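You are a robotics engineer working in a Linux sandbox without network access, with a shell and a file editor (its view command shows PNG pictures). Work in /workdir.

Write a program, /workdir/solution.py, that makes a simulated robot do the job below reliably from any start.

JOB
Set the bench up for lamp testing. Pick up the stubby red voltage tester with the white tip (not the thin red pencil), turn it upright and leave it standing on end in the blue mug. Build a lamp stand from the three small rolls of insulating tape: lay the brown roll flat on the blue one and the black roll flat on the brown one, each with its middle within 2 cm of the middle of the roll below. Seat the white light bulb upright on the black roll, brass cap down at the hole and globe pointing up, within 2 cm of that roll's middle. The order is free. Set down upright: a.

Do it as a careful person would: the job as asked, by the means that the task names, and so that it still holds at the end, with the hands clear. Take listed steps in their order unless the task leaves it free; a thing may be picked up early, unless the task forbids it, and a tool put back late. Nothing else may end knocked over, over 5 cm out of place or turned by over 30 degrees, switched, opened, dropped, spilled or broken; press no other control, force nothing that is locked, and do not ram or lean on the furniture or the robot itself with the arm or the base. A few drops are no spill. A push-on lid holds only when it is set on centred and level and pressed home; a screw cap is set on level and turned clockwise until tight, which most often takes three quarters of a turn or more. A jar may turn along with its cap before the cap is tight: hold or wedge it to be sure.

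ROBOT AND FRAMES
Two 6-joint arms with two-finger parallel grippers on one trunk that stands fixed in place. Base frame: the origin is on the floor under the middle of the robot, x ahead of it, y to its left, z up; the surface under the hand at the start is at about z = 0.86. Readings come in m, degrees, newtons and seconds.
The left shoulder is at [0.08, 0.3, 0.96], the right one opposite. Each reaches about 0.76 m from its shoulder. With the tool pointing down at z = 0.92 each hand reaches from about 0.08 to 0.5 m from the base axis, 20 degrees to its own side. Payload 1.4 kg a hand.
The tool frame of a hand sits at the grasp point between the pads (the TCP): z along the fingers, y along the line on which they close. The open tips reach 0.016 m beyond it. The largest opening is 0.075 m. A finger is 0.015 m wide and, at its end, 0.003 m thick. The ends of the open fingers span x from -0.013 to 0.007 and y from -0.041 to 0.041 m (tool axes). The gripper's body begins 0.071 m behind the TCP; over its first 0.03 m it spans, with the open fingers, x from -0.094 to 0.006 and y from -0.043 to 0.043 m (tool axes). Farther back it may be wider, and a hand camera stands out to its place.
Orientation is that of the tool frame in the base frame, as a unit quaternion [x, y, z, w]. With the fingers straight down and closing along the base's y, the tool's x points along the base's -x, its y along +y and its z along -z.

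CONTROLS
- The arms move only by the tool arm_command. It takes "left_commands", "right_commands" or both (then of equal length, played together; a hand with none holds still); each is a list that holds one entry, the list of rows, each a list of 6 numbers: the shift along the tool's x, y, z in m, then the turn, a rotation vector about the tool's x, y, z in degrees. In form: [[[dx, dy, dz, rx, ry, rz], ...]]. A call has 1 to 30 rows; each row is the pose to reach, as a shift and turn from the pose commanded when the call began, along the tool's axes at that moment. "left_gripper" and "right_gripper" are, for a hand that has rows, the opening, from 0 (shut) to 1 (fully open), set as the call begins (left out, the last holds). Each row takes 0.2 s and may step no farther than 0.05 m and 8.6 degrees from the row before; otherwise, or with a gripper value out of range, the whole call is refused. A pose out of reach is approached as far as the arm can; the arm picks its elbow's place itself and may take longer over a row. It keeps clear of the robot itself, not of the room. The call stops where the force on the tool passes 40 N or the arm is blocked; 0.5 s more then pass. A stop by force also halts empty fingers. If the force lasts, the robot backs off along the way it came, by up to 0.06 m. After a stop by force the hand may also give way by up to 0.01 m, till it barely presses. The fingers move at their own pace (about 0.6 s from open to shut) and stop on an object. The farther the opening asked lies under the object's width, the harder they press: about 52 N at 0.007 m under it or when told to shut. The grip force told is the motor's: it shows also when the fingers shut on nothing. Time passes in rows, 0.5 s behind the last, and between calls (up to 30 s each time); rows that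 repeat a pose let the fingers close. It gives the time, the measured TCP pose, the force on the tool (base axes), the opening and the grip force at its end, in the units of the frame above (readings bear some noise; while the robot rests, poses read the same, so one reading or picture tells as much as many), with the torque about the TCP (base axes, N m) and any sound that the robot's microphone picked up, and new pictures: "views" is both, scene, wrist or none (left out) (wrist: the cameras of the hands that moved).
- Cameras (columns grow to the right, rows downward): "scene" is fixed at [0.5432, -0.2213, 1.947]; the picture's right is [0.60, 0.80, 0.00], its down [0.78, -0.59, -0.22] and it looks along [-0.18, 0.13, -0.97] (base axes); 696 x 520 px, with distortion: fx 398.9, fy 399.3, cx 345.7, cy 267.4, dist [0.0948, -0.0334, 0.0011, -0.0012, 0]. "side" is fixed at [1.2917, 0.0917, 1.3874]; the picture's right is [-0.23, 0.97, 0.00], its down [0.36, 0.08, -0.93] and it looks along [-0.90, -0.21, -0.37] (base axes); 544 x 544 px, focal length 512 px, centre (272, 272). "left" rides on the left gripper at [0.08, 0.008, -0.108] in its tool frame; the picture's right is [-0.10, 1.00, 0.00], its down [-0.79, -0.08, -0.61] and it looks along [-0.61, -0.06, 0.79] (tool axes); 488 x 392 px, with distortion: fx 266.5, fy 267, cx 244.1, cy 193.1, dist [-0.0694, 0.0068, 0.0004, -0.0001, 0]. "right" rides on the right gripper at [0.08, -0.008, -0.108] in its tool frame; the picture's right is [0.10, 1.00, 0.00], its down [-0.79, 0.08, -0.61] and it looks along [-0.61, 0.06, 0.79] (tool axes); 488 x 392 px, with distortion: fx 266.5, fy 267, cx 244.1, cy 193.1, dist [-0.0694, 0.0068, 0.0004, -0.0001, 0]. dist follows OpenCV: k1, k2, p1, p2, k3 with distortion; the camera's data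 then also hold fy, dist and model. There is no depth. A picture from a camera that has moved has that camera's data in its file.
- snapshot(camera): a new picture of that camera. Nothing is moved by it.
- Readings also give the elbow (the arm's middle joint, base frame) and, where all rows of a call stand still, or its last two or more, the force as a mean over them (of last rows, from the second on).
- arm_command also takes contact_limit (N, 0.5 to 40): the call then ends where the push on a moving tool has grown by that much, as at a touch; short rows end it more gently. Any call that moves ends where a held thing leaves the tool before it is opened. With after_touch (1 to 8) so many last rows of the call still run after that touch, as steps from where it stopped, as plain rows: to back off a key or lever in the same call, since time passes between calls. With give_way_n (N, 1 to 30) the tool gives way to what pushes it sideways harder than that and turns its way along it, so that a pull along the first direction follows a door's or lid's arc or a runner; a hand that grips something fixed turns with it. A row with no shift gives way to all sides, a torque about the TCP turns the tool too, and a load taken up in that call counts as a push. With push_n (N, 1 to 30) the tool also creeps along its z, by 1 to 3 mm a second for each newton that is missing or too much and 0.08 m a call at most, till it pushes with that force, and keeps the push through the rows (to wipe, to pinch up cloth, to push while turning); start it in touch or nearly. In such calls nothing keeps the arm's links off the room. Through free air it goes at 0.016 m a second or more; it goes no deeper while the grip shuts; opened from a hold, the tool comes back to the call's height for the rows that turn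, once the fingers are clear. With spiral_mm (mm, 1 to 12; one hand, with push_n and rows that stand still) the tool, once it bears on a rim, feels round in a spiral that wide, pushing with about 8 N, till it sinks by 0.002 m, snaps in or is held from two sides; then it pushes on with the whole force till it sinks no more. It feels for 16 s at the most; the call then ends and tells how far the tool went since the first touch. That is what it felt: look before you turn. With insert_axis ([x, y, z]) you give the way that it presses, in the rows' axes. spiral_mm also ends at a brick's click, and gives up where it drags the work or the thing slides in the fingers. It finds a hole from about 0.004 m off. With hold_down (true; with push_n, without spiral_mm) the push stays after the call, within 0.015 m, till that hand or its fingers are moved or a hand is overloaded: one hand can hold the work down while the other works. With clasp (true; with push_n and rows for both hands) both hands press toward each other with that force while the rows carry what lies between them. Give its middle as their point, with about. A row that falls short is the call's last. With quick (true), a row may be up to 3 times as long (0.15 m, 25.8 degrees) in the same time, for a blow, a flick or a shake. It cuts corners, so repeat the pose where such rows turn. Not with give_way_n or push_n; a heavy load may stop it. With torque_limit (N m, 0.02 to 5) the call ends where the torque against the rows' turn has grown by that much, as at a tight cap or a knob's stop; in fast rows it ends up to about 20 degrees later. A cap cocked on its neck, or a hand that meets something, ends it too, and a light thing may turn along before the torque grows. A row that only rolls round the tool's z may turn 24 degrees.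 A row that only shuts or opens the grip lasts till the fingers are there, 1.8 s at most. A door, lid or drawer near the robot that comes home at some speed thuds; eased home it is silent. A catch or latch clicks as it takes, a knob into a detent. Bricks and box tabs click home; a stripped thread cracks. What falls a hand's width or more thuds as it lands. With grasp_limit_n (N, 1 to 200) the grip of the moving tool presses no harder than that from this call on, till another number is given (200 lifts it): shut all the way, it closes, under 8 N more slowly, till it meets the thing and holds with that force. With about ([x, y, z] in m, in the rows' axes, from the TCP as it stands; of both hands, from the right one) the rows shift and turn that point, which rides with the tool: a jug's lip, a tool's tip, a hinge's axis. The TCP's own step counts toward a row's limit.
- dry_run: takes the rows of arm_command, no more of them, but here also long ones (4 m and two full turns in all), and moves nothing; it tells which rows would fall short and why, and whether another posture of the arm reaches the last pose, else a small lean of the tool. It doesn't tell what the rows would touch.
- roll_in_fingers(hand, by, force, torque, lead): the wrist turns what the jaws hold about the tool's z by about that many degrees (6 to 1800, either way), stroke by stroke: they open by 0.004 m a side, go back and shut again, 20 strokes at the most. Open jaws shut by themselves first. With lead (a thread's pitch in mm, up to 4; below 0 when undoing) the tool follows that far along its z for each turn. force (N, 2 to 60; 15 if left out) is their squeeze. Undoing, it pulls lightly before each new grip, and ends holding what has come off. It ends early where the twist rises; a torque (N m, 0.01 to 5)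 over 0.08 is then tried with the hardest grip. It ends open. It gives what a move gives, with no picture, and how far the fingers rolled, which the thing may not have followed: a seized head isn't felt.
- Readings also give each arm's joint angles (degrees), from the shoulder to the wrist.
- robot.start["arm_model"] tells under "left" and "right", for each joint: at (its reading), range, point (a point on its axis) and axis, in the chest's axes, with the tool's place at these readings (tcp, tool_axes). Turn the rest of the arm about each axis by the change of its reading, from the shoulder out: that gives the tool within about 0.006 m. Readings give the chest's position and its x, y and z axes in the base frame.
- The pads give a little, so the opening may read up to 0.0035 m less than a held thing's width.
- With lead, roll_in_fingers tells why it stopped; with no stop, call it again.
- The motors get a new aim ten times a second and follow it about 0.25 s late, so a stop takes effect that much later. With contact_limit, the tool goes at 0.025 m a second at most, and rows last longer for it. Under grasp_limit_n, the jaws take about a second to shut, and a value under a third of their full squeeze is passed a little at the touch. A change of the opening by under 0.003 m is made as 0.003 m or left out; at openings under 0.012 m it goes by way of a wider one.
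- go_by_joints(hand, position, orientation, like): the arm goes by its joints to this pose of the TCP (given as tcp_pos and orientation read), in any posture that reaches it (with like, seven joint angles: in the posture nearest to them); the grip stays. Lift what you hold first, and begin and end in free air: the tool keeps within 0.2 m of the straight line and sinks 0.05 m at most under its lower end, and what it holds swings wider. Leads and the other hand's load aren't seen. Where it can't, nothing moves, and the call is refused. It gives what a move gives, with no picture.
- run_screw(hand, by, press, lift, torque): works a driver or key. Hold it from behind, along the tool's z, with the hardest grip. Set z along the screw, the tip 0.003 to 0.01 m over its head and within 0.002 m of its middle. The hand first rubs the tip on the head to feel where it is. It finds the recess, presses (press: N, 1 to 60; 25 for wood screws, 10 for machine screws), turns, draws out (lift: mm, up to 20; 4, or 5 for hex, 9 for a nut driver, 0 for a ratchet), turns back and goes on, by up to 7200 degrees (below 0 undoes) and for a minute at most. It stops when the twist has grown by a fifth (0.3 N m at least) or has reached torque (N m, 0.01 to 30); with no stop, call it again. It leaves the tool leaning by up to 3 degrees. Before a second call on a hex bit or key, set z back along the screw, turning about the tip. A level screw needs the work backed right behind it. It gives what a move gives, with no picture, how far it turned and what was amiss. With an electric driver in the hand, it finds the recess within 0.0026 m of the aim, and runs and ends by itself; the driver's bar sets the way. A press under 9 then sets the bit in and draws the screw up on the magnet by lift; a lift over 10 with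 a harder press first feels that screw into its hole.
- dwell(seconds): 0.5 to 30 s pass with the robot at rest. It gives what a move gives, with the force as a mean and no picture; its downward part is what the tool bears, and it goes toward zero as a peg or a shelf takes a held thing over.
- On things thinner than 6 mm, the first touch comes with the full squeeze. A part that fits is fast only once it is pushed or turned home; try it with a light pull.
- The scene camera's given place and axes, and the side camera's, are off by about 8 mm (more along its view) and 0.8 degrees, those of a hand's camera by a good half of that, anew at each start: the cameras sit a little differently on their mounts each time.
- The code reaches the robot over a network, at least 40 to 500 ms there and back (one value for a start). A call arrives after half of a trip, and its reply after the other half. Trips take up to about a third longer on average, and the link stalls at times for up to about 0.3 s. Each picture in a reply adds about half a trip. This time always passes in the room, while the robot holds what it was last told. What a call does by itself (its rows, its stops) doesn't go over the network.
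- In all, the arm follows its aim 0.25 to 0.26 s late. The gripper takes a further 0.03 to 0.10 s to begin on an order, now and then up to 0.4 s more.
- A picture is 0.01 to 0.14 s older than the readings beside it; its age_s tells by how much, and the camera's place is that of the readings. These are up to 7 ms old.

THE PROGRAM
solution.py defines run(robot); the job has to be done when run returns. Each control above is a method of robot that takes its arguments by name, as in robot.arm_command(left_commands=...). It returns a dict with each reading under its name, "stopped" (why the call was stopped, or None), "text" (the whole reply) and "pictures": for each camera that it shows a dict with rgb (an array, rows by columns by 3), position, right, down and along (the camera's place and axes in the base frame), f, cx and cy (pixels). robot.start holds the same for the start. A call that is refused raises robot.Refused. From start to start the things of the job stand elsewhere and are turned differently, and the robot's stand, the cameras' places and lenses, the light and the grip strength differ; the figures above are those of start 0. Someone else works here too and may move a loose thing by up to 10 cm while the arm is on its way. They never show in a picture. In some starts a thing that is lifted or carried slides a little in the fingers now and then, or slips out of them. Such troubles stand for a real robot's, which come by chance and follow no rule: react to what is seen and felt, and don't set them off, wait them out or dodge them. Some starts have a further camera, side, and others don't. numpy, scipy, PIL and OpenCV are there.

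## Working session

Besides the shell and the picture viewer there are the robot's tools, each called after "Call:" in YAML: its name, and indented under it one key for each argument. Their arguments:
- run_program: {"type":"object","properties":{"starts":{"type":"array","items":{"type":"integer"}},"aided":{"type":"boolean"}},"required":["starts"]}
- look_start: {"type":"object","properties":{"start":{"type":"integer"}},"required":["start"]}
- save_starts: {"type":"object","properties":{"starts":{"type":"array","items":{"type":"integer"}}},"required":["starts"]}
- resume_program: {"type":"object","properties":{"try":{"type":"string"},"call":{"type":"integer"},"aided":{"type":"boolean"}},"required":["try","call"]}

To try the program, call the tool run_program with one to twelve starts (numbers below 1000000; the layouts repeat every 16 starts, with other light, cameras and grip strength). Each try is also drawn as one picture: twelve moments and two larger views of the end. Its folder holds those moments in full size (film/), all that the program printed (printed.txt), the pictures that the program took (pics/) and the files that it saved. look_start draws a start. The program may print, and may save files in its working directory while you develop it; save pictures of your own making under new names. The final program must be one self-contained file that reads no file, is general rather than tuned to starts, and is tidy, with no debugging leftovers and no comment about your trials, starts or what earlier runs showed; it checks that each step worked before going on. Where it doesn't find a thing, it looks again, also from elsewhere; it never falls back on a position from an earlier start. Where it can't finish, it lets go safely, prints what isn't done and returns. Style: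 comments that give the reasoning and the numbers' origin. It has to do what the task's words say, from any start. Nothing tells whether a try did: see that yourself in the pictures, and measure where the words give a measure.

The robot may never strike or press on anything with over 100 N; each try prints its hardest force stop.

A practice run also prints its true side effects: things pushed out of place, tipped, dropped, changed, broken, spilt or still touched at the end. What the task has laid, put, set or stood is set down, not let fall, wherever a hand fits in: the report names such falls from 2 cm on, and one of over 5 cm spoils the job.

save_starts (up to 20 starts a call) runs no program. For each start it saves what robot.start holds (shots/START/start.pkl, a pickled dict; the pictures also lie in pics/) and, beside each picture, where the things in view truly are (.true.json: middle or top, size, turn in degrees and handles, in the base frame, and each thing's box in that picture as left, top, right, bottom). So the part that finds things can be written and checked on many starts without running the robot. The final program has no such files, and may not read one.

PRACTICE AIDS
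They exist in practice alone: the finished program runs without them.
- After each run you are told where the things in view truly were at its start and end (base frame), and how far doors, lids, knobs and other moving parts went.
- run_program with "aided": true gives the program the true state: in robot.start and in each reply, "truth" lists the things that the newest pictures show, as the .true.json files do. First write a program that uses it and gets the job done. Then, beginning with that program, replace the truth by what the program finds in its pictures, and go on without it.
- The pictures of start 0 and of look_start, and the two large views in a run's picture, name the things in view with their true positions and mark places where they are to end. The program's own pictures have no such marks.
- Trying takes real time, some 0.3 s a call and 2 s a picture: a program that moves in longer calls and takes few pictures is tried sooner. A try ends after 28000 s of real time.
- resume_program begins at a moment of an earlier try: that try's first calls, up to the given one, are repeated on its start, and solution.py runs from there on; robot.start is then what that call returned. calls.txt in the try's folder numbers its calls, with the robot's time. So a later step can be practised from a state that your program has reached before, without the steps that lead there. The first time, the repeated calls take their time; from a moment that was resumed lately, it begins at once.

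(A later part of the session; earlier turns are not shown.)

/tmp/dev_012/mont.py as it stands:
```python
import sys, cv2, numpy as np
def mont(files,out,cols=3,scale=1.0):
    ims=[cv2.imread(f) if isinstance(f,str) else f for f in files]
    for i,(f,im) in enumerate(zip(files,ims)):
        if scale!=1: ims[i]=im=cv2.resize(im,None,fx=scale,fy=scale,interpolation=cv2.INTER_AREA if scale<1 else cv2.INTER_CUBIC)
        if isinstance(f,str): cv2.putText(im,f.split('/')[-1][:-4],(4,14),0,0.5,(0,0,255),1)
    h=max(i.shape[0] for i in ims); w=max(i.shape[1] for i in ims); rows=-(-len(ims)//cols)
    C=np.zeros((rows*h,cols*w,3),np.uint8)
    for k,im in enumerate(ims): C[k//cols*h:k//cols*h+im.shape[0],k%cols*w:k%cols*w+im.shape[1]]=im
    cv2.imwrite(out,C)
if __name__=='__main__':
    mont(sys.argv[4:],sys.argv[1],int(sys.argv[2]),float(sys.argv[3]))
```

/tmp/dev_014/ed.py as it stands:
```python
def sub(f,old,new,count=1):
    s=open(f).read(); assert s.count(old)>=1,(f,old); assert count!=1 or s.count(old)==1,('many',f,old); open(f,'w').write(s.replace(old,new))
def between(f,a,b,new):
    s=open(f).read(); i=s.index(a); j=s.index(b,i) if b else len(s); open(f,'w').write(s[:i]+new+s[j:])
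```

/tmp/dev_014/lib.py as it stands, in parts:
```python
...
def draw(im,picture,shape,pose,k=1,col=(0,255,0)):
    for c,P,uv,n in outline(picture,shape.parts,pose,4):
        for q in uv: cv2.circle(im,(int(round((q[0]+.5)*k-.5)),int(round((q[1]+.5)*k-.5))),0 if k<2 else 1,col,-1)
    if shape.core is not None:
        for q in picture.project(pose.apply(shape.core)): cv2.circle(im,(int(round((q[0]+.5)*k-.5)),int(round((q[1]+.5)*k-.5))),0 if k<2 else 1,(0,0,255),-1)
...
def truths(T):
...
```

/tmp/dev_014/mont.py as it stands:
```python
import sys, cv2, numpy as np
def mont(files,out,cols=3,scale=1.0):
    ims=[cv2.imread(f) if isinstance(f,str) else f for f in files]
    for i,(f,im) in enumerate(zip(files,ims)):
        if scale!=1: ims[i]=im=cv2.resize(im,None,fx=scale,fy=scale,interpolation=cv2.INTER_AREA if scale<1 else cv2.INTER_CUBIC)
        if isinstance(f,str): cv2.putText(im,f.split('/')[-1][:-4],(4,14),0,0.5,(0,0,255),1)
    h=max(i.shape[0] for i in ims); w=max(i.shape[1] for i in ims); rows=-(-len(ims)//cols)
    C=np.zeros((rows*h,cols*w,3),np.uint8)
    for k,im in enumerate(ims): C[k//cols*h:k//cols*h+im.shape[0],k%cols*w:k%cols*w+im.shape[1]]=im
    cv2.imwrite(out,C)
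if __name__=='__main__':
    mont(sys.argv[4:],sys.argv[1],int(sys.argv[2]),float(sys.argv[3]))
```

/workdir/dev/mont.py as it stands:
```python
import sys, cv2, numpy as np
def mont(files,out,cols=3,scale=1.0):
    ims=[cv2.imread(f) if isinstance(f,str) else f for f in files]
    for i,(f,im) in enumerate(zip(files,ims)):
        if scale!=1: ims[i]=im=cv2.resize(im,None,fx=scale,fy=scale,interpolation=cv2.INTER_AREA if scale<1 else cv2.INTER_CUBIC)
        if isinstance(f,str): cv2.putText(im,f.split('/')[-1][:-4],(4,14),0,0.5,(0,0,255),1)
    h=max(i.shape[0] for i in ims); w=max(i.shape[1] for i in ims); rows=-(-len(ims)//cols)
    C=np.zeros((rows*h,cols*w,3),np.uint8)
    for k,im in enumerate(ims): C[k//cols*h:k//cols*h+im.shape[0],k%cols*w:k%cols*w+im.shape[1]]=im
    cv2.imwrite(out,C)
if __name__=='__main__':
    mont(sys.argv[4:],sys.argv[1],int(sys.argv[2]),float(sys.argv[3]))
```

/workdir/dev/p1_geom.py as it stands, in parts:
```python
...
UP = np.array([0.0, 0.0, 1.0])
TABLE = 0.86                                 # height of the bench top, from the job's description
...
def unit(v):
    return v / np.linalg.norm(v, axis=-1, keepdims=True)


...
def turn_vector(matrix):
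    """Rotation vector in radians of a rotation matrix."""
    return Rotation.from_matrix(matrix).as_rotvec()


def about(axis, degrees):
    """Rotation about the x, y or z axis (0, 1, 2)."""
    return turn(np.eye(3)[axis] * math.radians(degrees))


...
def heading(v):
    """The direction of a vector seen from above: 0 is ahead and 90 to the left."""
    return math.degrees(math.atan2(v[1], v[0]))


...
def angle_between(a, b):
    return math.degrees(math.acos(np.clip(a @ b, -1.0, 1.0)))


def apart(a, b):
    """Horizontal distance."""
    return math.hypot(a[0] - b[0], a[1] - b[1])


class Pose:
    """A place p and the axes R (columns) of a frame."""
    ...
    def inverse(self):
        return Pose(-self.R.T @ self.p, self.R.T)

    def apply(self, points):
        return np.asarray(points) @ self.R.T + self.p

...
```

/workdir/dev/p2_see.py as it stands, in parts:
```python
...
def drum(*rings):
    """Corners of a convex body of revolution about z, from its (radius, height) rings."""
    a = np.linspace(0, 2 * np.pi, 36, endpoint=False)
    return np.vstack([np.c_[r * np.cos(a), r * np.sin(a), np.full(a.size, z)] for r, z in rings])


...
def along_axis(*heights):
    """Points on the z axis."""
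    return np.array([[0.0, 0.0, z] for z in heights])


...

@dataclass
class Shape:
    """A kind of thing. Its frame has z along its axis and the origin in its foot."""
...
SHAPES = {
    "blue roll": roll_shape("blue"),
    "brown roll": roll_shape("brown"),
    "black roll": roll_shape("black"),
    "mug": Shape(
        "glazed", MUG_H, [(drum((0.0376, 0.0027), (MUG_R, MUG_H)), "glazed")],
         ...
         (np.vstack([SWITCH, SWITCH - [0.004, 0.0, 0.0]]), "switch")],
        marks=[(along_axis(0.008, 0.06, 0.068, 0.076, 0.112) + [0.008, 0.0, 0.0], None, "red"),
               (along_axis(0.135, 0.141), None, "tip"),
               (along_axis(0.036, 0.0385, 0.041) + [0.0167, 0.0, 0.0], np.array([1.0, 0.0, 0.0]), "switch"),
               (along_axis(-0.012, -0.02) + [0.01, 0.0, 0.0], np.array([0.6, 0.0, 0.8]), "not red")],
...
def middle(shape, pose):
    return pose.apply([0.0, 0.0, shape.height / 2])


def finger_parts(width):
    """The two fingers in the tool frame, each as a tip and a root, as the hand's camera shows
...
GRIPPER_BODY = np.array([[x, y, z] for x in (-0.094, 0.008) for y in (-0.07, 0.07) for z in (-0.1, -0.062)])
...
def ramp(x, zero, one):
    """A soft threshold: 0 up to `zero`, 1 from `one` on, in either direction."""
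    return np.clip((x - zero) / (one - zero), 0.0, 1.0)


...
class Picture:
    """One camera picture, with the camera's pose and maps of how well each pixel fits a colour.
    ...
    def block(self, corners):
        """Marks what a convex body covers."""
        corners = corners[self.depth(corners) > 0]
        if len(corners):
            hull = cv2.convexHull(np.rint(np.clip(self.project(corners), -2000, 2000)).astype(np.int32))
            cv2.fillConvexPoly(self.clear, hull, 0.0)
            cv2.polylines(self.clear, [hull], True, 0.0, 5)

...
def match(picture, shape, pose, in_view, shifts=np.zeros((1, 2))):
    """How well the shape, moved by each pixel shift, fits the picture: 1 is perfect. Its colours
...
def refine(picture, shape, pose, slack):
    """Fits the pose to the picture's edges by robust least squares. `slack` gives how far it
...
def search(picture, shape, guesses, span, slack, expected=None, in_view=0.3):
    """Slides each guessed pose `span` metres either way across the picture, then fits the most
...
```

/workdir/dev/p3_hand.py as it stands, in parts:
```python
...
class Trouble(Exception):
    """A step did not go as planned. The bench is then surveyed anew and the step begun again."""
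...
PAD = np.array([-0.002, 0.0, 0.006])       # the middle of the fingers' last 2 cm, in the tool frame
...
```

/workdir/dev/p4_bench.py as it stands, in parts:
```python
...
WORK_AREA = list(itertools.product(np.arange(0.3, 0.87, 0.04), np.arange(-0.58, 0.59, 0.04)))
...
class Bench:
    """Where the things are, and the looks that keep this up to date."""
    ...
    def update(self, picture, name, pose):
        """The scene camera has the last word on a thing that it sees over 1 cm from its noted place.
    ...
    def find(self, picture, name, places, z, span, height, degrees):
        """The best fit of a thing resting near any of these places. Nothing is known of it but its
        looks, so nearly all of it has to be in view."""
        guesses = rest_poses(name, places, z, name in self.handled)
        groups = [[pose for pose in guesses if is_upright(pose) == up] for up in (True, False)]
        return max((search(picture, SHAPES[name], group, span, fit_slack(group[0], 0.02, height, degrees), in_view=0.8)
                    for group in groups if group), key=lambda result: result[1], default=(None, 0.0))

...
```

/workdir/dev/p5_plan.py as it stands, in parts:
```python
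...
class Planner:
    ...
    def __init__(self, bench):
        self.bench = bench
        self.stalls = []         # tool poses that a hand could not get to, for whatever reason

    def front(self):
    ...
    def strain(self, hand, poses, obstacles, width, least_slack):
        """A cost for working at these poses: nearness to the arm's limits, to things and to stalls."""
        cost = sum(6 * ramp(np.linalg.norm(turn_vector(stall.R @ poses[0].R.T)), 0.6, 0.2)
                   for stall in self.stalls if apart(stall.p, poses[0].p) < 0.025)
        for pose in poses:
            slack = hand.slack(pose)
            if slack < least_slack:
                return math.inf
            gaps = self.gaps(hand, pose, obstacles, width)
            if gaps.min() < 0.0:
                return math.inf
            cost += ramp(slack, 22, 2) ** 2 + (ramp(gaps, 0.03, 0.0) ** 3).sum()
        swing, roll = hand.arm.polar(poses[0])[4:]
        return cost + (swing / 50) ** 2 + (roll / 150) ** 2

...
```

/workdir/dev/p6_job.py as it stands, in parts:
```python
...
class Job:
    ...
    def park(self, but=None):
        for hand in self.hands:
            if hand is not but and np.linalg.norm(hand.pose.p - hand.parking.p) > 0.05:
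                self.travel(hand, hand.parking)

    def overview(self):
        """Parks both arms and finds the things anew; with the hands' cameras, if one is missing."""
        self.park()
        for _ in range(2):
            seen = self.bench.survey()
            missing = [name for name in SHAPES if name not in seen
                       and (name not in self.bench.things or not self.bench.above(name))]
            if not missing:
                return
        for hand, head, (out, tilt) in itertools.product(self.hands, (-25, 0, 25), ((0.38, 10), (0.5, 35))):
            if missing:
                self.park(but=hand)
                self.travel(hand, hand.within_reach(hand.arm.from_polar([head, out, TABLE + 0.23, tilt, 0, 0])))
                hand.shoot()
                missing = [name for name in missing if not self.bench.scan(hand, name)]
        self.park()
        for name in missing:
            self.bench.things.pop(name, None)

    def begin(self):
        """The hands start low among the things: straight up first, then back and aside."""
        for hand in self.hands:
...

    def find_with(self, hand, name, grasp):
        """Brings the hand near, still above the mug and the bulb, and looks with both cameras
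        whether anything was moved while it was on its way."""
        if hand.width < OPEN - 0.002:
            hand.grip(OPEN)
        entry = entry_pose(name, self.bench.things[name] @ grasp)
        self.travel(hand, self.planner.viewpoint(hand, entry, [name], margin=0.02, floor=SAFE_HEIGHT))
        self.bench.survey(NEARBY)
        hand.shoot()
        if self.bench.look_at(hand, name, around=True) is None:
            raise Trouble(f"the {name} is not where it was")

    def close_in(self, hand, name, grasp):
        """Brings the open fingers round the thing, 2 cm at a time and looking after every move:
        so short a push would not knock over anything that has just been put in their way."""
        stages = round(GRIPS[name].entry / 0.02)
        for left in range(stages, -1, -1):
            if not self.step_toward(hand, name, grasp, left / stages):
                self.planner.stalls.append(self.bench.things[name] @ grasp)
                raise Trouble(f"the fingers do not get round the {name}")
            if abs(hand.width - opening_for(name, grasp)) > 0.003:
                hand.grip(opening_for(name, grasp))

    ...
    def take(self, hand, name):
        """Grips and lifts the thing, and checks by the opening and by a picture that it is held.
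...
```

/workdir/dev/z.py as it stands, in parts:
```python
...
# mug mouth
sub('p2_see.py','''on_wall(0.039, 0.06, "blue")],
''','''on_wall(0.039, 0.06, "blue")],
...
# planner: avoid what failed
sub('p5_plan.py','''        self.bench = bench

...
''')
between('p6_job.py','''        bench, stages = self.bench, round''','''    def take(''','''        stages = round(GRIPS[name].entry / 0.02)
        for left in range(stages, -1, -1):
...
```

View /workdir/runs/016_start81/dbg0.jpg

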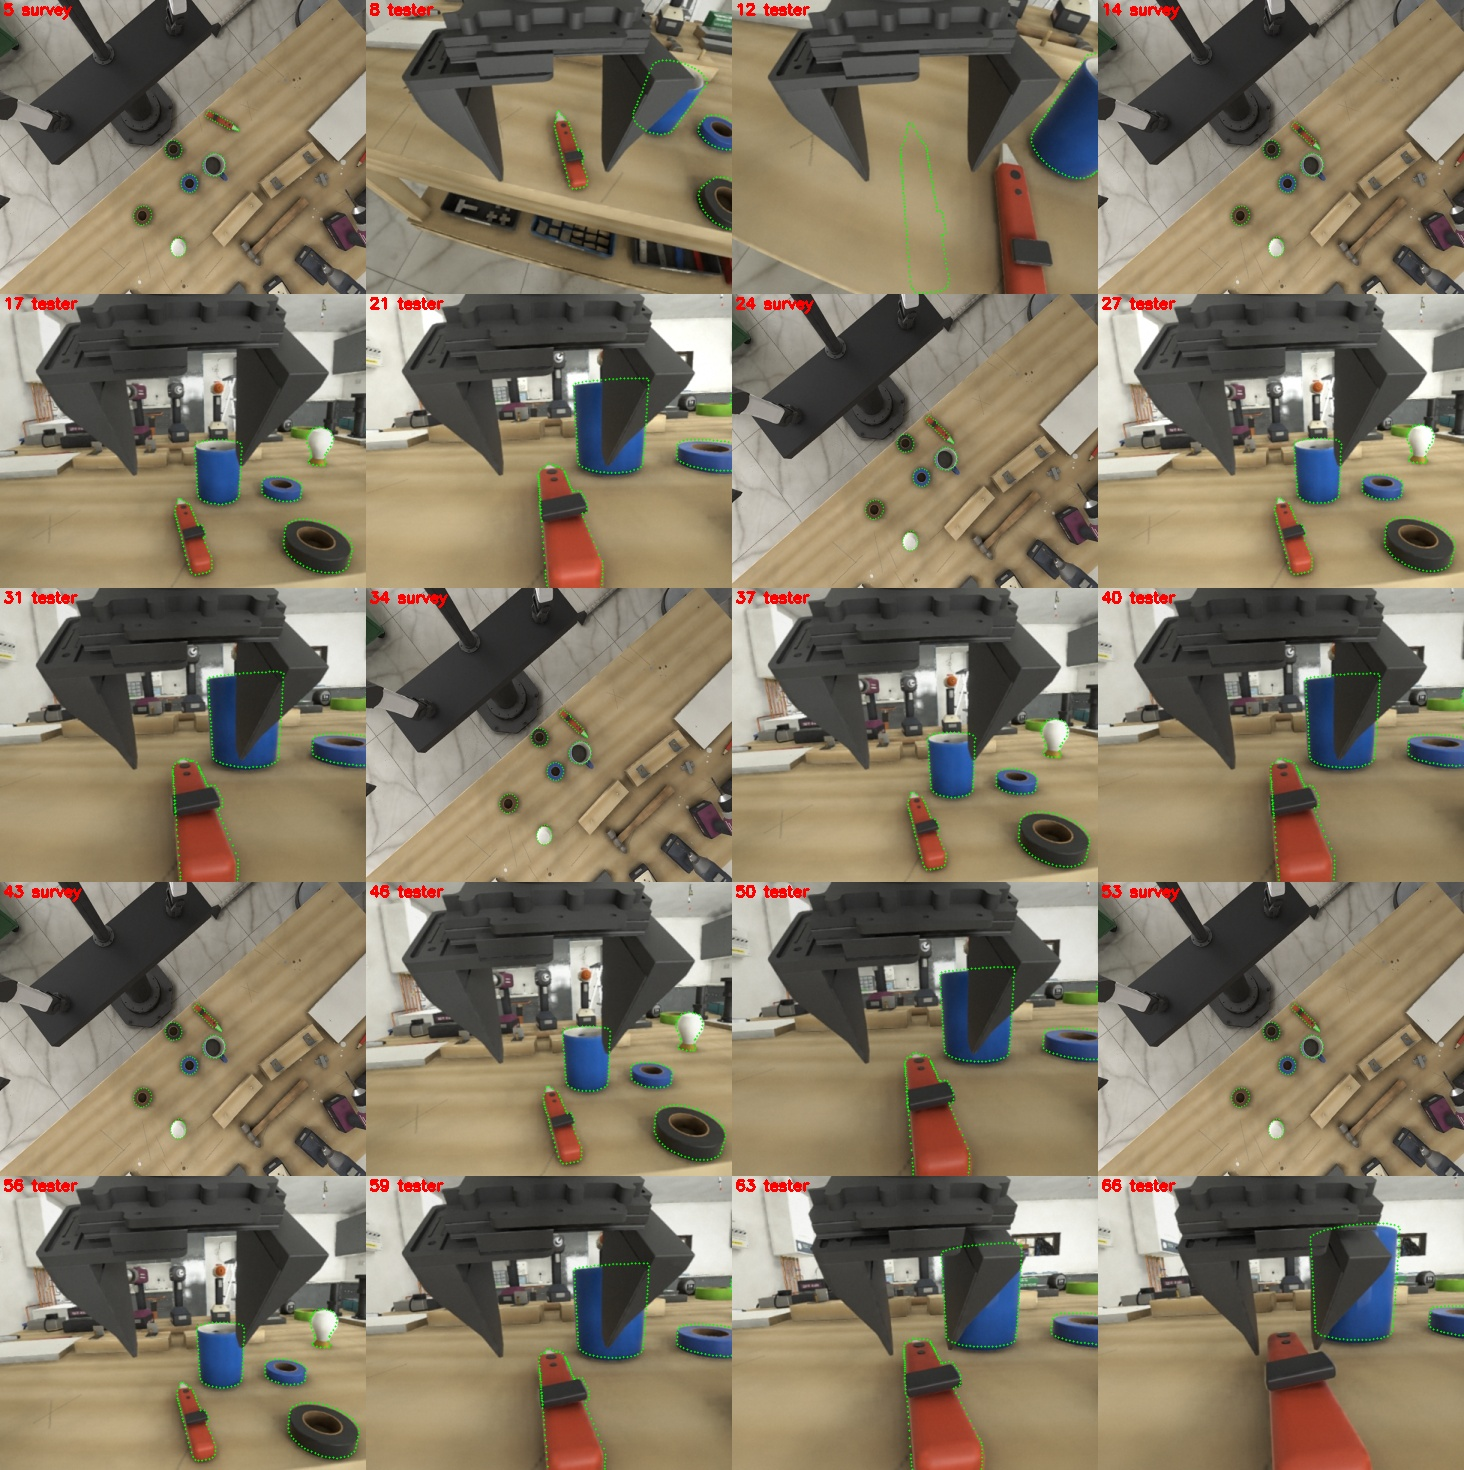

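```bash
cd /workdir/dev; cat lib.py | head -30; cat > t_marks.py <<'E'
import sys,glob,pickle,cv2,numpy as np
ns={}; exec(''.join(open(f).read() for f in sorted(glob.glob('/workdir/dev/p[0-9]_*.py'))),ns); globals().update({k:v for k,v in ns.items() if not k.startswith('__')})
import copy
rows=[]
for f in sorted(glob.glob('/workdir/runs/01[2456]_*/shots.pkl')):
    for s in pickle.load(open(f,'rb')):
        if s['name']!='tester' or s['tag'] not in('look','hold'): continue
        shot={**s['shot'],'rgb':cv2.imdecode(s['shot']['rgb'],1)}; tool=Pose(*s['pose'])
        pic=Picture(shot,tool@Pose(*s['mount']),None,shade=0.9)
        for part in finger_parts(s['width'])+[GRIPPER_BODY]: pic.block(tool.apply(part))
        pose=tool@Pose(*s['hold']) if s['tag']=='hold' else Pose(*s['things']['tester'])
        sh=SHAPES['tester']; pose=refine(pic,sh,pose,[0.005]*3+[3,3,1])
        e=unit(pose.inverse().apply(pic.pose.p)-[0,0,0.135]); bare=copy.copy(sh); bare.marks=[]
        b=match(pic,bare,pose,0.3)[0]; fs=[]
        for m in sh.marks:
            one=copy.copy(sh); one.marks=[m]; fs.append(match(pic,one,pose,0.3)[0]/max(b,1e-6))
        rows.append((s['tag']=='hold',angle_between(e,-UP),match(pic,sh,pose,0.3)[0],b,*fs))
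R=np.array(rows); np.set_printoptions(precision=2,suppress=True,linewidth=200)
for hold in (0,1):
  for lo,hi in ((0,28),(28,34),(34,42),(42,55),(55,80),(80,120),(120,150),(150,181)):
    r=R[(R[:,0]==hold)&(R[:,1]>=lo)&(R[:,1]<hi)&(R[:,3]>0.35)]
    if len(r): print('hold' if hold else 'look',lo,hi,len(r),'median',np.median(r[:,2:],0),'p10',np.percentile(r[:,2:],10,axis=0))
E
python t_marks.py
```

```text
import glob,pickle,json,sys,os,time
_src=''.join(open(f).read() for f in sorted(glob.glob('/workdir/dev/p[0-9]_*.py')))
exec(compile(_src,'joined','exec'))
from mont import mont
np.set_printoptions(precision=1,suppress=True,linewidth=170)
def draw(im,picture,shape,pose,k=1,col=(0,255,0)):
    for c,P,uv,n in outline(picture,shape.parts,pose,4):
        for q in uv: cv2.circle(im,(int(round((q[0]+.5)*k-.5)),int(round((q[1]+.5)*k-.5))),0 if k<2 else 1,col,-1)
    if shape.core is not None:
        for q in picture.project(pose.apply(shape.core)): cv2.circle(im,(int(round((q[0]+.5)*k-.5)),int(round((q[1]+.5)*k-.5))),0 if k<2 else 1,(0,0,255),-1)
def crop(picture,shape,pose,size=200,label='',ext=0.065):
    c=picture.project(middle(shape,pose)); h=max(ext,shape.height*0.6)*picture.pixels_per_metre(middle(shape,pose)); k=size/2/h
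    M=np.array([[k,0,size/2-k*c[0]],[0,k,size/2-k*c[1]]])
    im=cv2.warpAffine(np.ascontiguousarray(picture.data['rgb'][:,:,::-1]),M,(size,size),flags=cv2.INTER_CUBIC)
    pts=[uv for _,_,uv,_ in colour_outline(picture,shape,pose,6/k)]
    if shape.core is not None and not is_glancing(picture,shape,pose): pts.append(picture.project(pose.apply(shape.core)))
    for q in np.vstack(pts)@M[:,:2].T+M[:,2]:
        if 0<=q[0]<size-1 and 0<=q[1]<size-1: im[int(round(q[1])):int(round(q[1]))+2,int(round(q[0])):int(round(q[0]))+2]=(0,255,0)
    if picture.rgb.shape[1]<500: im=im[::-1,::-1].copy()
    cv2.putText(im,label,(2,12),0,0.42,(0,0,255),1)
    return im
def rd(r,h): return Pose(r[h+'_tcp_pos'],Rotation.from_quat(r[h+'_orientation']).as_matrix())
def truths(T):
    out={}; rolls=['brown roll','blue roll','black roll']
    for t in T:
        n=t['name']
        if n.startswith('roll') and rolls: out[rolls.pop(0)]=t
        elif n=='voltage pen': out['tester']=t
        elif n=='mug': out['mug']=t
        elif n.startswith('lamp'): out['bulb']=t
look 0 28 17 median [0.43 0.79 0.82 0.68 0.98 1.  ] p10 [0.22 0.7  0.73 0.39 0.98 0.82]
look 28 34 26 median [0.62 0.81 0.86 0.97 0.98 1.  ] p10 [0.47 0.72 0.82 0.97 0.98 0.82]
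look 34 42 12 median [0.74 0.87 0.93 0.97 0.98 1.  ] p10 [0.58 0.8  0.87 0.97 0.98 0.82]
look 42 55 77 median [0.68 0.87 0.99 0.97 0.98 0.82] p10 [0.63 0.79 0.98 0.97 0.98 0.82]
look 55 80 70 median [0.68 0.87 0.99 0.97 0.98 0.82] p10 [0.59 0.77 0.98 0.97 0.98 0.82]
look 80 120 32 median [0.79 0.89 0.99 0.97 0.98 0.97] p10 [0.61 0.8  0.98 0.97 0.98 0.82]
look 120 150 26 median [0.66 0.83 0.98 0.97 1.   0.97] p10 [0.42 0.66 0.66 0.97 0.98 0.82]
hold 0 28 10 median [0.51 0.81 0.82 0.91 0.98 0.82] p10 [0.33 0.72 0.72 0.67 0.98 0.82]
hold 28 34 8 median [0.52 0.8  0.82 0.97 0.98 0.82] p10 [0.49 0.75 0.82 0.97 0.98 0.82]
hold 34 42 3 median [0.56 0.85 0.9  0.97 0.98 0.82] p10 [0.34 0.46 0.84 0.97 0.98 0.82]
hold 42 55 49 median [0.49 0.63 0.98 0.97 0.98 0.82] p10 [0.28 0.37 0.98 0.97 0.98 0.82]
hold 55 80 39 median [0.46 0.63 0.98 0.97 0.98 0.82] p10 [0.2  0.38 0.98 0.55 0.98 0.82]
hold 80 120 2 median [0.53 0.69 0.98 0.97 0.96 0.82] p10 [0.51 0.68 0.98 0.97 0.95 0.82]
hold 120 150 4 median [0.56 0.72 0.99 0.97 0.98 0.82] p10 [0.53 0.69 0.99 0.97 0.96 0.82]
hold 150 181 3 median [0.27 0.56 0.51 0.97 1.   0.97] p10 [0.2  0.43 0.48 0.97 1.   0.97]
```

```bash
cd /workdir/dev; python - <<'E'
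from ed import sub, between
f='p2_see.py'
sub(f,'''@dataclass
class Shape:''','''def from_the_side(points, colour):
    """Marks inside a long body, which its own ends hide from a camera that looks along it."""
    normals = drum((1.0, 0.0))[::6]
    return np.repeat(points, len(normals), 0), np.tile(normals, (len(points), 1)), colour


@dataclass
class Shape:''')
sub(f,'''        marks=[(along_axis(0.008, 0.06, 0.068, 0.076, 0.112) + [0.008, 0.0, 0.0], None, "red"),
               (along_axis(0.135, 0.141), None, "tip"),
''','''        marks=[from_the_side(along_axis(0.008, 0.06, 0.068, 0.076, 0.112) + [0.008, 0.0, 0.0], "red"),
               from_the_side(along_axis(0.135, 0.141), "tip"),
''')
f='p6_job.py'
sub(f,'''        self.park(but=hand)
        self.find_with(hand, name, grasp)
        plan = self.planner.plan(name, [hand], aside)
        if plan is None:
            raise Trouble(f"the {name} is out of the {hand.name} hand's reach")
        self.close_in(hand, name, plan.grasp)
        self.take(hand, name)
''','''        self.park(but=hand)
        with self.noting_failure(name, grasp):
            self.find_with(hand, name, grasp)
            plan = self.planner.plan(name, [hand], aside)
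            if plan is None:
                raise Trouble(f"the {name} is out of the {hand.name} hand's reach")
        with self.noting_failure(name, plan.grasp):
            self.close_in(hand, name, plan.grasp)
        self.take(hand, name)
''')
sub(f,'''    def find_with(self, hand, name, grasp):
''','''    @contextlib.contextmanager
    def noting_failure(self, name, grasp):
        """A grip that fails is avoided from then on. That costs nothing if the thing was merely moved."""
        tool = self.bench.things[name] @ grasp
        try:
            yield
        except Trouble:
            self.planner.failed.append(tool)
            raise

    def find_with(self, hand, name, grasp):
''')
sub(f,'''                self.planner.stalls.append(self.bench.things[name] @ grasp)
''','')
f='p5_plan.py'
sub(f,'''        self.stalls = []         # tool poses that a hand could not get to, for whatever reason
''','''        self.failed = []         # tool poses that a hand could not get to, for whatever reason
''')
sub(f,'''nearness to the arm's limits, to things and to stalls."""
        cost = sum(6 * ramp(np.linalg.norm(turn_vector(stall.R @ poses[0].R.T)), 0.6, 0.2)
                   for stall in self.stalls if apart(stall.p, poses[0].p) < 0.025)
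''','''nearness to the arm's limits, to things and to failed grips."""
        cost = sum(4 * ramp(np.linalg.norm(turn_vector(tool.R @ poses[0].R.T)), 0.6, 0.2)
                   for tool in self.failed if apart(tool.p, poses[0].p) < 0.025)
''')
E
grep -n stalls *.py; python t_marks.py; head -20 t_bench.py | cut -c1-200
```

```text
z.py:64:        self.stalls = []         # tool poses that a hand could not get to, for whatever reason
z.py:69:''','''        """A cost for working at these poses: nearness to the arm's limits, to things and to stalls."""
z.py:71:                   for stall in self.stalls if apart(stall.p, poses[0].p) < 0.025)
z.py:76:                self.planner.stalls.append(self.bench.things[name] @ grasp)
look 0 28 17 median [0.6  0.79 0.83 1.   0.98 1.  ] p10 [0.44 0.7  0.72 0.95 0.98 0.82]
look 28 34 26 median [0.63 0.81 0.88 0.97 0.98 1.  ] p10 [0.48 0.72 0.82 0.97 0.98 0.82]
look 34 42 12 median [0.76 0.87 0.94 0.97 0.98 1.  ] p10 [0.6  0.8  0.89 0.97 0.98 0.82]
look 42 55 77 median [0.69 0.87 0.99 0.97 0.98 0.82] p10 [0.63 0.79 0.99 0.97 0.98 0.82]
look 55 80 70 median [0.69 0.87 0.99 0.98 0.98 0.82] p10 [0.6  0.77 0.99 0.98 0.98 0.82]
look 80 120 32 median [0.8  0.89 0.99 0.98 0.98 0.97] p10 [0.62 0.8  0.98 0.98 0.98 0.82]
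look 120 150 26 median [0.7  0.83 0.99 0.98 1.   0.97] p10 [0.61 0.66 0.95 0.97 0.98 0.82]
hold 0 28 10 median [0.56 0.81 0.82 1.   0.98 0.82] p10 [0.51 0.72 0.82 0.95 0.98 0.82]
hold 28 34 8 median [0.53 0.8  0.82 0.97 0.98 0.82] p10 [0.49 0.75 0.82 0.97 0.98 0.82]
hold 34 42 3 median [0.6  0.85 0.94 0.97 0.98 0.82] p10 [0.35 0.46 0.89 0.97 0.98 0.82]
hold 42 55 49 median [0.49 0.63 0.99 0.97 0.98 0.82] p10 [0.28 0.37 0.99 0.97 0.98 0.82]
hold 55 80 39 median [0.47 0.63 0.99 0.98 0.98 0.82] p10 [0.17 0.38 0.99 0.52 0.98 0.82]
hold 80 120 2 median [0.54 0.69 0.99 0.98 0.96 0.82] p10 [0.52 0.68 0.99 0.98 0.95 0.82]
hold 120 150 4 median [0.56 0.72 0.99 0.98 0.98 0.82] p10 [0.53 0.69 0.98 0.98 0.96 0.82]
hold 150 181 3 median [0.54 0.56 1.   1.   1.   0.97] p10 [0.42 0.43 1.   1.   1.   0.97]
# usage: t_bench.py run names maxn  -> refit every shot near the recorded pose
from lib import *
run=sys.argv[1]; names=sys.argv[2].split(','); lo,hi=int(sys.argv[3]),int(sys.argv[4]); ims=[]; first={}
for s in load_shots(run):
    if not any(s['name'].startswith(n) for n in names) or not lo<=s['n']<=hi: continue
    shape=SHAPES[s['name']]
    if s['tag']=='hold':
        pic=shot_picture(s); tool,pad=s['pose'],Pose(PAD)
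        g=[tool@pad@Pose([0,0,d],about(1,a))@pad.inverse()@s['hold'] for d in (0,-0.007,0.007) for a in (0,-10,10,-20,20)]
        pose,sc=search(pic,shape,g,0.012,[0.008]*3+[6,6,2 if shape.details else 0.01],tool@s["hold"]); known=tool@s['hold']
    else:
        pic=shot_picture(s,True); known=s['things'][s['name']]
        if s['name']=='mug': known=first.setdefault('mug',known)
        pose,sc=search(pic,shape,[known.shifted(d*pic.pose.R[:,2]) for d in (-0.007,0,0.007)],0.018,fit_slack(known,0.008,0.008,2),known)
    if pose is None: pose=known
    d=1000*(middle(shape,pose)-middle(shape,known))
    ims.append(crop(pic,shape,pose,240,f"{s['n']}{s['tag'][0]} {sc:.2f} {d[0]:.0f},{d[1]:.0f},{d[2]:.0f} a{angle_between(pose.R[:,2],known.R[:,2]):.1f}",0.05))
ims+=[np.zeros_like(ims[0])]*(-len(ims)%6)
cv2.imwrite('../v/b.jpg',np.vstack([np.hstack(ims[i:i+6]) for i in range(0,len(ims),6)]))
```

```bash
cd /workdir; for d in runs/016_*; do echo "== $d: $(grep -c . $d/log.txt) $(tail -1 $d/log.txt)"; grep -a "TROUBLE\|inspect\|moved None\|hold .* False\|SOUND\|STOPPED" $d/log.txt | cut -c1-60,61-135 | sed 's/ rel .*//; s/ scores.*//; s/ pad in.*//' | tr '\n' ';' | cut -c1-620; echo; done
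```

```text
== runs/016_start80: 195 [156 302] real 680 s cpu 53 s
[91 191] inspect brown roll off [ 4.2  1.5 19. ] tilt 0.0;[121 239] inspect black roll off [ 1.6  1.1 19. ] [ 5.2  1.8 19. ] tilt 0.0;[150 288] inspect bulb off [ 1.7 -1.5 19. ] [ 1.4  1.  19. ] [ 5.2  1.8 19. ] tilt 0.0;

== runs/016_start81: 263 [219 454] real 991 s cpu 117 s
[12 34] look tester moved None at [420.2 194.2 870. ];[12 34] TROUBLE the tester has moved;[21 72] look tester moved None at [419.8 129.6 870. ];[21 72] TROUBLE the tester has moved;[31 107] look tester moved None at [419.5 129.5 870. ];[31 107] TROUBLE the tester has moved;[40 141] look tester moved None at [419.2 129.3 870. ];[40 141] TROUBLE the tester has moved;[50 176] look tester moved None at [419.  129.3 870. ];[50 176] TROUBLE the tester has moved;[66 217] look tester moved None at [418.8 129.3 870. ];[102 277] hold tester False;[147 349] inspect brown roll off [ 2.   4.8 19. ] tilt 0.0;[178 392] inspect

== runs/016_start83: 194 [161 270] real 592 s cpu 43 s
[53 108] hold tester False;[57 114] look mug moved None at [715.4 -27.2 860. ];[94 172] inspect brown roll off [ 1.3  0.1 19. ] tilt 0.0;[121 209] inspect black roll off [-2.1  0.1 19. ] [ 4.   0.7 19. ] tilt 0.0;[156 258] inspect bulb off [-2.8 -0.  19. ] [-2.7  0.9 19. ] [ 4.   0.7 19. ] tilt 0.0;

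== runs/016_start84: 167 [140 222] real 504 s cpu 29 s
[39 71] look mug moved None at [573.3 179.1 860. ];[74 125] inspect brown roll off [ 1.3  1.7 19. ] tilt 0.0;[101 164] inspect black roll off [ 1.3 -0.4 19. ] [ 3.2  3.  19. ] tilt 0.0;[134 209] inspect bulb off [ 2.4  1.8 19. ] [ 0.3 -0.5 19. ] [ 3.2  3.  19. ] tilt 0.0;

== runs/016_start85: 196 [164 298] real 656 s cpu 44 s
[57 122] hold tester False;[98 195] inspect brown roll off [ 2.7 -1.2 19. ] tilt 0.0;[127 238] inspect black roll off [ 3.3 -0.7 19. ] [ 3.1 -0.6 19. ] tilt 0.0;[159 286] inspect bulb off [-2.3  0.1 19. ] [ 2.9  0.4 19. ] [ 3.1 -0.6 19. ] tilt 0.0;

== runs/016_start86: 198 [167 314] real 698 s cpu 51 s
[51 113] hold tester False;[56 120] look mug moved None at [686.3  60.6 860. ];[92 182] inspect brown roll off [-0.5 -1.  19. ] tilt 0.0;[129 243] inspect black roll off [-0.6 -3.3 19. ] [ 1.3 -2.1 19. ] tilt 0.0;[158 297] look black roll moved None at [ 449.1 -124.9  898. ];[165 308] inspect bulb off [ 2.3 -0.5 19. ] [-0.4 -3.1 19. ] [ 1.3 -2.1 19. ] tilt 0.0;

== runs/016_start87: 166 [137 229] real 480 s cpu 27 s
[33 64] hold tester False;[75 134] inspect brown roll off [ 5.2  4.8 19. ] tilt 0.0;[102 173] inspect black roll off [ 2.5 -0.1 19. ] [ 6.1  6.8 19. ] tilt 0.0;[132 217] inspect bulb off [ 1.   0.4 19. ] [ 2.2  0.6 19. ] [ 6.1  6.8 19. ] tilt 0.0;

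== runs/016_start88: 162 [133 253] real 535 s cpu 28 s
[28 66] hold tester False;[68 141] inspect brown roll off [-0.3  2.9 19. ] tilt 0.0;[98 191] inspect black roll off [ 2.5 -0.4 19. ] [ 1.   2.5 19. ] tilt 0.0;[128 242] inspect bulb off [-4.4  0.2 19. ] [ 2.4  0.1 19. ] [ 1.   2.5 19. ] tilt 0.0;

== runs/016_start89: 198 [158 322] real 713 s cpu 51 s
[53 134] hold tester False;[58 142] look mug moved None at [643.    8.9 860. ];[94 209] inspect brown roll off [ 1.  -1.4 19. ] tilt 0.0;[122 258] inspect black roll off [-0.7  0.9 19. ] [ 0.7 -1.9 19. ] tilt 0.0;[153 310] inspect bulb off [ 0.8 -1.4 19. ] [-1.   1.7 19. ] [ 0.7 -1.9 19. ] tilt 0.0;

== runs/016_start90: 179 [149 260] real 575 s cpu 37 s
[13 34] look tester moved None at [456.  250.7 870. ];[13 34] TROUBLE the tester has moved;[38 86] hold tester False;[42 93] hold tester False;[85 164] inspect brown roll off [ 5.2  4.1 19. ] tilt 0.0;[112 201] inspect black roll off [ 1.7 -2.4 19. ] [ 4.9  3.8 19. ] tilt 0.0;[143 247] inspect bulb off [ 1.4  1.7 19. ] [ 1.7 -1.6 19. ] [ 4.9  3.8 19. ] tilt 0.0;

== runs/016_start91: 228 [184 366] real 817 s cpu 75 s
[11 37] look tester moved None at [614.  287.1 870. ];[11 37] TROUBLE the tester has moved;[26 81] STOPPED stopped in row 5 (left hand): the held thing left the tool; the commanded pose is now the measured one | ;[27 82] TROUBLE the tester slipped out of the fingers;[117 259] inspect brown roll off [ 4.8  3.1 19. ] tilt 0.0;[144 302] inspect black roll off [ 2.2  0.4 19. ] [ 4.8  2.8 19. ] tilt 0.0;[169 340] look black roll moved None at [548.8 -91.8 898. ];[178 353] inspect bulb off [-0.4 -0.8 19. ] [ 1.9  0.4 19. ] [ 4.8  2.8 19. ] tilt 0.0;

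== runs/016_start98: 182 [156 307] real 651 s cpu 40 s
[24 73] hold tester False;[28 83] hold tester False;[31 89] hold tester False;[76 172] inspect brown roll off [ 1.9  2.5 19. ] tilt 0.0;[111 229] inspect black roll off [-1.3  1.2 19. ] [ 1.2  2.8 19. ] tilt 0.0;[142 279] look black roll moved None at [612.4 -33.3 898. ];[150 292] inspect bulb off [ 2.1  0.4 19. ] [-2.3  2.  19. ] [ 1.2  2.8 19. ] tilt 0.0;
```

```bash
cd /workdir/dev; cat > t_sc2.py <<'E'
from lib import *
from multiprocessing import Pool
class H: load=None
def one(f):
    s=pickle.load(open(f,'rb')); pic=Picture(s['pictures']['scene']); b=Bench(None,[])
    T=truths(json.load(open(glob.glob(os.path.dirname(f)+'/pics/*scene.true.json')[0]))) if 0 else None
    pose,sc=b.find(pic,'tester',WORK_AREA,TABLE,0.021,0.001,0.1)
    for c,_ in SHAPES['tester'].parts: pic.block(pose.apply(c))
    pic.block(middle(SHAPES['tester'],pose)+drum((0.09,0)))
    b.handled.add('tester'); p2,s2=b.find(pic,'tester',WORK_AREA,TABLE,0.021,0.001,0.1)
    return int(f.split('/')[-2]),sc,s2,heading(pose.R[:,2])
with Pool(4) as p: R=np.array(sorted(p.map(one,glob.glob('/workdir/shots/*/start.pkl'))))
np.set_printoptions(precision=2); print(len(R),'true min',np.sort(R[:,1])[:6],'look-alike max',np.sort(R[:,2])[-6:])
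for k in range(16): print(k,np.round(R[R[:,0]%16==k,3]),end='; ')
E
OMP_NUM_THREADS=1 timeout 500 python t_sc2.py
python - <<'E'
from lib import *
ims=[]
for run,n in (('83',57),('84',39),('86',56),('89',58),('83',53),('90',38),('90',42),('87',33)):
    for s in pickle.load(open(f'/workdir/runs/016_start{run}/shots.pkl','rb')):
        if s['n']==n:
            shot={**s['shot'],'rgb':cv2.imdecode(s['shot']['rgb'],1)}; tool=Pose(*s['pose']); pic=Picture(shot,tool@Pose(*s['mount']))
            im=np.ascontiguousarray(shot['rgb'][:,:,::-1]); draw(im,pic,SHAPES['mug'],Pose(*s['things']['mug'])); draw(im,pic,SHAPES['tester'],tool@Pose(*s['hold']),col=(0,255,255))
            ims.append(cv2.resize(im[::-1,::-1],(330,265),interpolation=cv2.INTER_AREA)); break
cv2.imwrite('/workdir/v/m.jpg',np.vstack([np.hstack(ims[:4]),np.hstack(ims[4:])]))
E
```

```text
multiprocessing.pool.RemoteTraceback: 
"""
Traceback (most recent call last):
  File "/workdir/dev/t_sc2.py", line 8, in one
    for c,_ in SHAPES['tester'].parts: pic.block(pose.apply(c))
                                                 ^^^^^^^^^^
AttributeError: 'NoneType' object has no attribute 'apply'
"""

The above exception was the direct cause of the following exception:

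Traceback (most recent call last):
  File "/workdir/dev/t_sc2.py", line 12, in <module>
    with Pool(4) as p: R=np.array(sorted(p.map(one,glob.glob('/workdir/shots/*/start.pkl'))))
                                         ~~~~~^^^^^^^^^^^^^^^^^^^^^^^^^^^^^^^^^^^^^^^^^^^^^
AttributeError: 'NoneType' object has no attribute 'apply'
```

View /workdir/v/m.jpg

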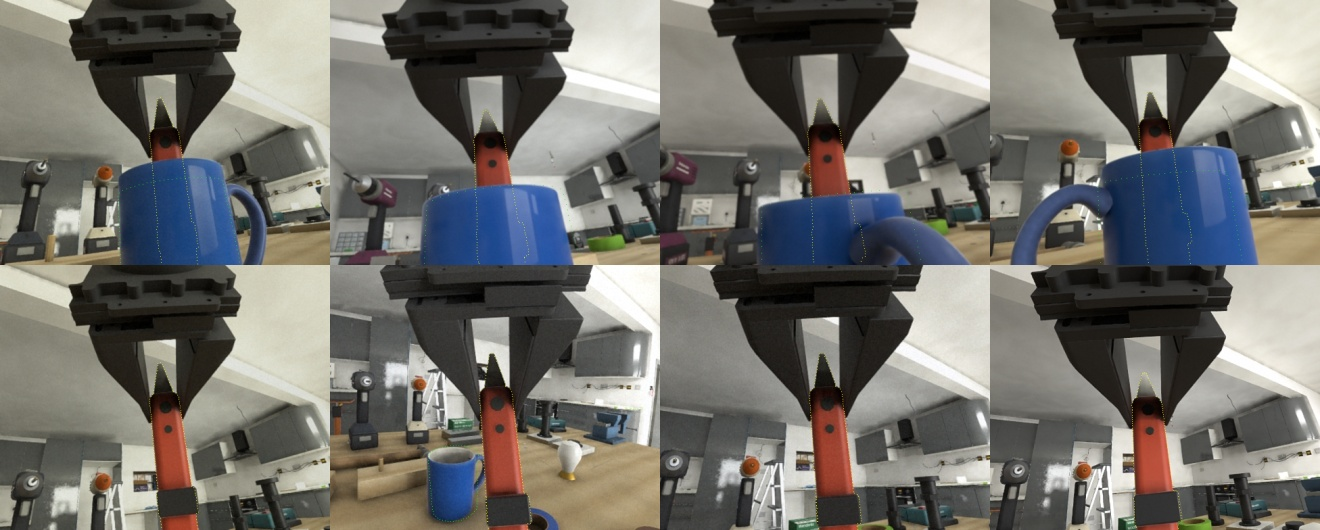

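```bash
cd /workdir/dev; sed -i "s|^    for c,_ in SHAPES\['tester'\].parts|    if pose is None: return int(f.split('/')[-2]),9,0,999\n&|" t_sc2.py; OMP_NUM_THREADS=1 timeout 400 python t_sc2.py
cat > t_hold.py <<'E'
from lib import *
from multiprocessing import Pool
import dataclasses
def one(f):
    out=[]
    for s in pickle.load(open(f,'rb')):
        if s['name']!='tester' or s['tag']!='hold': continue
        shot={**s['shot'],'rgb':cv2.imdecode(s['shot']['rgb'],1)}; tool=Pose(*s['pose']); hold=Pose(*s['hold'])
        pic=Picture(shot,tool@Pose(*s['mount']),None,shade=0.9)
        for part in finger_parts(s['width'])+[GRIPPER_BODY]: pic.block(tool.apply(part))
        pad=Pose(PAD); g=[tool@pad@Pose([0,0,d],about(1,a))@pad.inverse()@hold for d in (0,-0.007,0.007) for a in (0,-10,10,-20,20)]
        r=[]
        for sh in (SHAPES['tester'],dataclasses.replace(SHAPES['tester'],marks=[m for m in SHAPES['tester'].marks if m[2]!='tip'])):
            pose,sc=search(pic,sh,g,0.012,[0.008]*3+[6,6,2],tool@hold)
            r+=[sc,*(1000*(hold.inverse()@tool.inverse()@pose).p if pose else [0,0,0])]
        out.append((f[14:25],s['n'],np.array(r)))
    return out
np.set_printoptions(precision=2)
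with Pool(4) as p: R=sum(p.map(one,sorted(glob.glob('/workdir/runs/01[46]_*/shots.pkl'))),[])
print(len(R),sum(r[2][0]<0.3 for r in R),sum(r[2][4]<0.3 for r in R))
for r in R:
    if r[2][0]<0.3 or np.abs(r[2][5:]).max()>4: print(*r)
E
OMP_NUM_THREADS=1 timeout 170 python t_hold.py
```

```text
56 true min [0.22 0.24 0.24 0.26 0.26 0.64] look-alike max [0.   0.   0.   0.18 0.19 0.22]
0 [-32. -33. -32. -32.]; 1 [23. 23. 24. 24.]; 2 [105. 105. 104. 104.]; 3 [-13. -12. -12. -13.]; 4 [-58. -59. -58. -59.]; 5 [-77. -77. -76. -76.]; 6 [-27. -27. -26. -26.]; 7 [61. 61. 61. 61.]; 8 [70. 69. 69. 70.]; 9 [-178. -178.]; 10 [117. 118. 117.]; 11 [-171. -171. -170.]; 12 [999. -31. 999.]; 13 [-67. -67. -67.]; 14 [90. 89. 90.]; 15 [-20. -20. -20.]; 78 17 13
014_start17 30 [ 0.29 -4.06  0.79  0.88  0.3  -4.08  0.79  0.88]
014_start18 41 [0. 0. 0. 0. 0. 0. 0. 0.]
014_start18 45 [0. 0. 0. 0. 0. 0. 0. 0.]
014_start18 49 [0. 0. 0. 0. 0. 0. 0. 0.]
014_start26 28 [ 0.2   4.72 -0.48 -0.1   0.31  5.97 -0.64 -0.19]
014_start59 48 [ 0.57 -4.23  0.58  0.39  0.58 -4.23  0.58  0.39]
014_start63 60 [ 0.27 -1.42 -0.24 -2.16  0.29 -0.77 -0.37 -2.26]
014_start66 46 [ 0.21 -0.29  0.1  -0.04  0.47  0.14  0.07 -0.04]
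014_start82 23 [ 0.53 12.64  0.99 29.9   0.53 12.64  0.99 29.9 ]
014_start82 31 [  0.3  -43.44  -9.2    3.43   0.37  23.01  -0.12  12.83]
016_start81 102 [ 0.28 -2.75  0.41  0.39  0.29 -2.35  0.37  0.29]
016_start83 53 [ 0.26  3.7  -0.16 -0.12  0.31  6.31 -0.44 -0.24]
016_start85 57 [ 0.28 -2.56  0.88  0.18  0.28 -2.31  0.84  0.17]
016_start86 22 [ 0.45  0.    0.1  -0.01  0.59  5.17 -0.26 -1.15]
016_start86 51 [ 0.31 17.99 -4.07 -1.28  0.37 28.85 -5.54 -2.88]
016_start87 33 [ 0.29 -2.75  0.05  0.33  0.3  -3.    0.08  0.36]
016_start88 28 [ 0.27  2.07 -0.01  0.01  0.28  2.07 -0.01  0.01]
016_start90 38 [ 0.28 -1.93  0.31 -0.03  0.43 -1.28  0.17 -0.04]
016_start90 42 [ 0.11  0.38 -0.   -0.09  0.29  1.61 -0.16 -0.18]
016_start98 24 [0. 0. 0. 0. 0. 0. 0. 0.]
016_start98 28 [0. 0. 0. 0. 0. 0. 0. 0.]
016_start98 31 [0. 0. 0. 0. 0. 0. 0. 0.]
```

```bash
cd /workdir/dev; grep -a "hold tester\|TRUTH volt\|release tester" ../runs/014_start82/log.txt | cut -c1-110 | head -16; python - <<'E'
from lib import *
ims=[]
for run,n in (('014_start82',23),('014_start82',31),('016_start86',51),('016_start98',24)):
    for s in pickle.load(open(f'/workdir/runs/{run}/shots.pkl','rb')):
        if s['n']==n and s['tag']=='hold':
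            shot={**s['shot'],'rgb':cv2.imdecode(s['shot']['rgb'],1)}; tool=Pose(*s['pose']); hold=Pose(*s['hold']); pic=Picture(shot,tool@Pose(*s['mount']),None,shade=0.9)
            for part in finger_parts(s['width'])+[GRIPPER_BODY]: pic.block(tool.apply(part))
            pad=Pose(PAD); g=[tool@pad@Pose([0,0,d],about(1,a))@pad.inverse()@hold for d in (0,-0.007,0.007) for a in (0,-10,10,-20,20)]
            sh=SHAPES['tester']; pose,sc=search(pic,sh,g,0.012,[0.008]*3+[6,6,2],tool@hold)
            im=cv2.resize(np.ascontiguousarray(shot['rgb'][:,:,::-1]),None,fx=2,fy=2); draw(im,pic,sh,tool@hold,2,col=(0,255,255))
            if pose: draw(im,pic,sh,pose,2); print(run,n,round(sc,2),'old',match(pic,sh,tool@hold,0.3).round(2),'pad in thing',1000*(pose.inverse()@tool).apply(PAD),1000*hold.inverse().apply(PAD),angle_between(pose.R[:,2],(tool@hold).R[:,2]))
            ims.append(im[::-1,::-1][230:700,340:640]); break
cv2.imwrite('/workdir/v/m.jpg',np.hstack(ims))
E
```

```text
[0 0]       TRUTH voltage [0.654, 0.32, 0.87] yaw 105.0 tilt 0 [0.86, 0.88]
[21 62]       TRUTH voltage [0.671, 0.325, 0.871] yaw 134.0 tilt 3 [0.86, 0.882]
[22 64]       TRUTH voltage [0.669, 0.324, 0.896] yaw 134.0 tilt 5 [0.883, 0.909]
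[23 65] hold tester False pad in thing [  9.6  -0.  104.4] lean 47.7 side -0.0 w 23.4
[25 73]       TRUTH voltage [0.58, 0.235, 1.015] yaw 163.0 tilt 102 [0.939, 1.09]
[26 74]       TRUTH voltage [0.569, 0.227, 1.023] yaw 139.0 tilt 104 [0.947, 1.099]
[27 75] hold tester True pad in thing [  6.9  -0.  102.5] lean 43.3 side -0.1 w 23.4
[28 78]       TRUTH voltage [0.568, 0.1, 1.054] yaw 141.0 tilt 101 [0.977, 1.13]
[30 81]       TRUTH voltage [0.569, 0.1, 1.053] yaw 141.0 tilt 101 [0.976, 1.129]
[31 82] hold tester False pad in thing [  6.9  -0.  102.5] lean 43.3 side -0.1 w 23.4
[34 87]       TRUTH voltage [0.585, 0.096, 0.958] yaw 89.0 tilt 94 [0.882, 1.034]
[36 90]       TRUTH voltage [0.58, 0.109, 0.948] yaw 102.0 tilt 94 [0.872, 1.023]
[37 91]       TRUTH voltage [0.58, 0.109, 0.945] yaw 102.0 tilt 94 [0.869, 1.02]
[38 92]       TRUTH voltage [0.582, 0.107, 0.943] yaw 109.0 tilt 95 [0.867, 1.019]
[39 94]       TRUTH voltage [0.582, 0.106, 0.943] yaw 110.0 tilt 96 [0.867, 1.019]
[39 94]   release tester foot [574.1  98.7 873.1] F [6.7, -0.1, 2.1]
014_start82 23 0.53 old [0.3] pad in thing [-6.3 -2.5 74.2] [  9.6  -0.  104.4] 2.7628382801556155
014_start82 31 0.3 old [0.3] pad in thing [  9.6   0.5 111.1] [  6.9  -0.  102.5] 22.40753622068393
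016_start86 51 0.31 old [0.3] pad in thing [  1.6   0.1 106.7] [  3.5   0.2 104.3] 8.972709239203255
```

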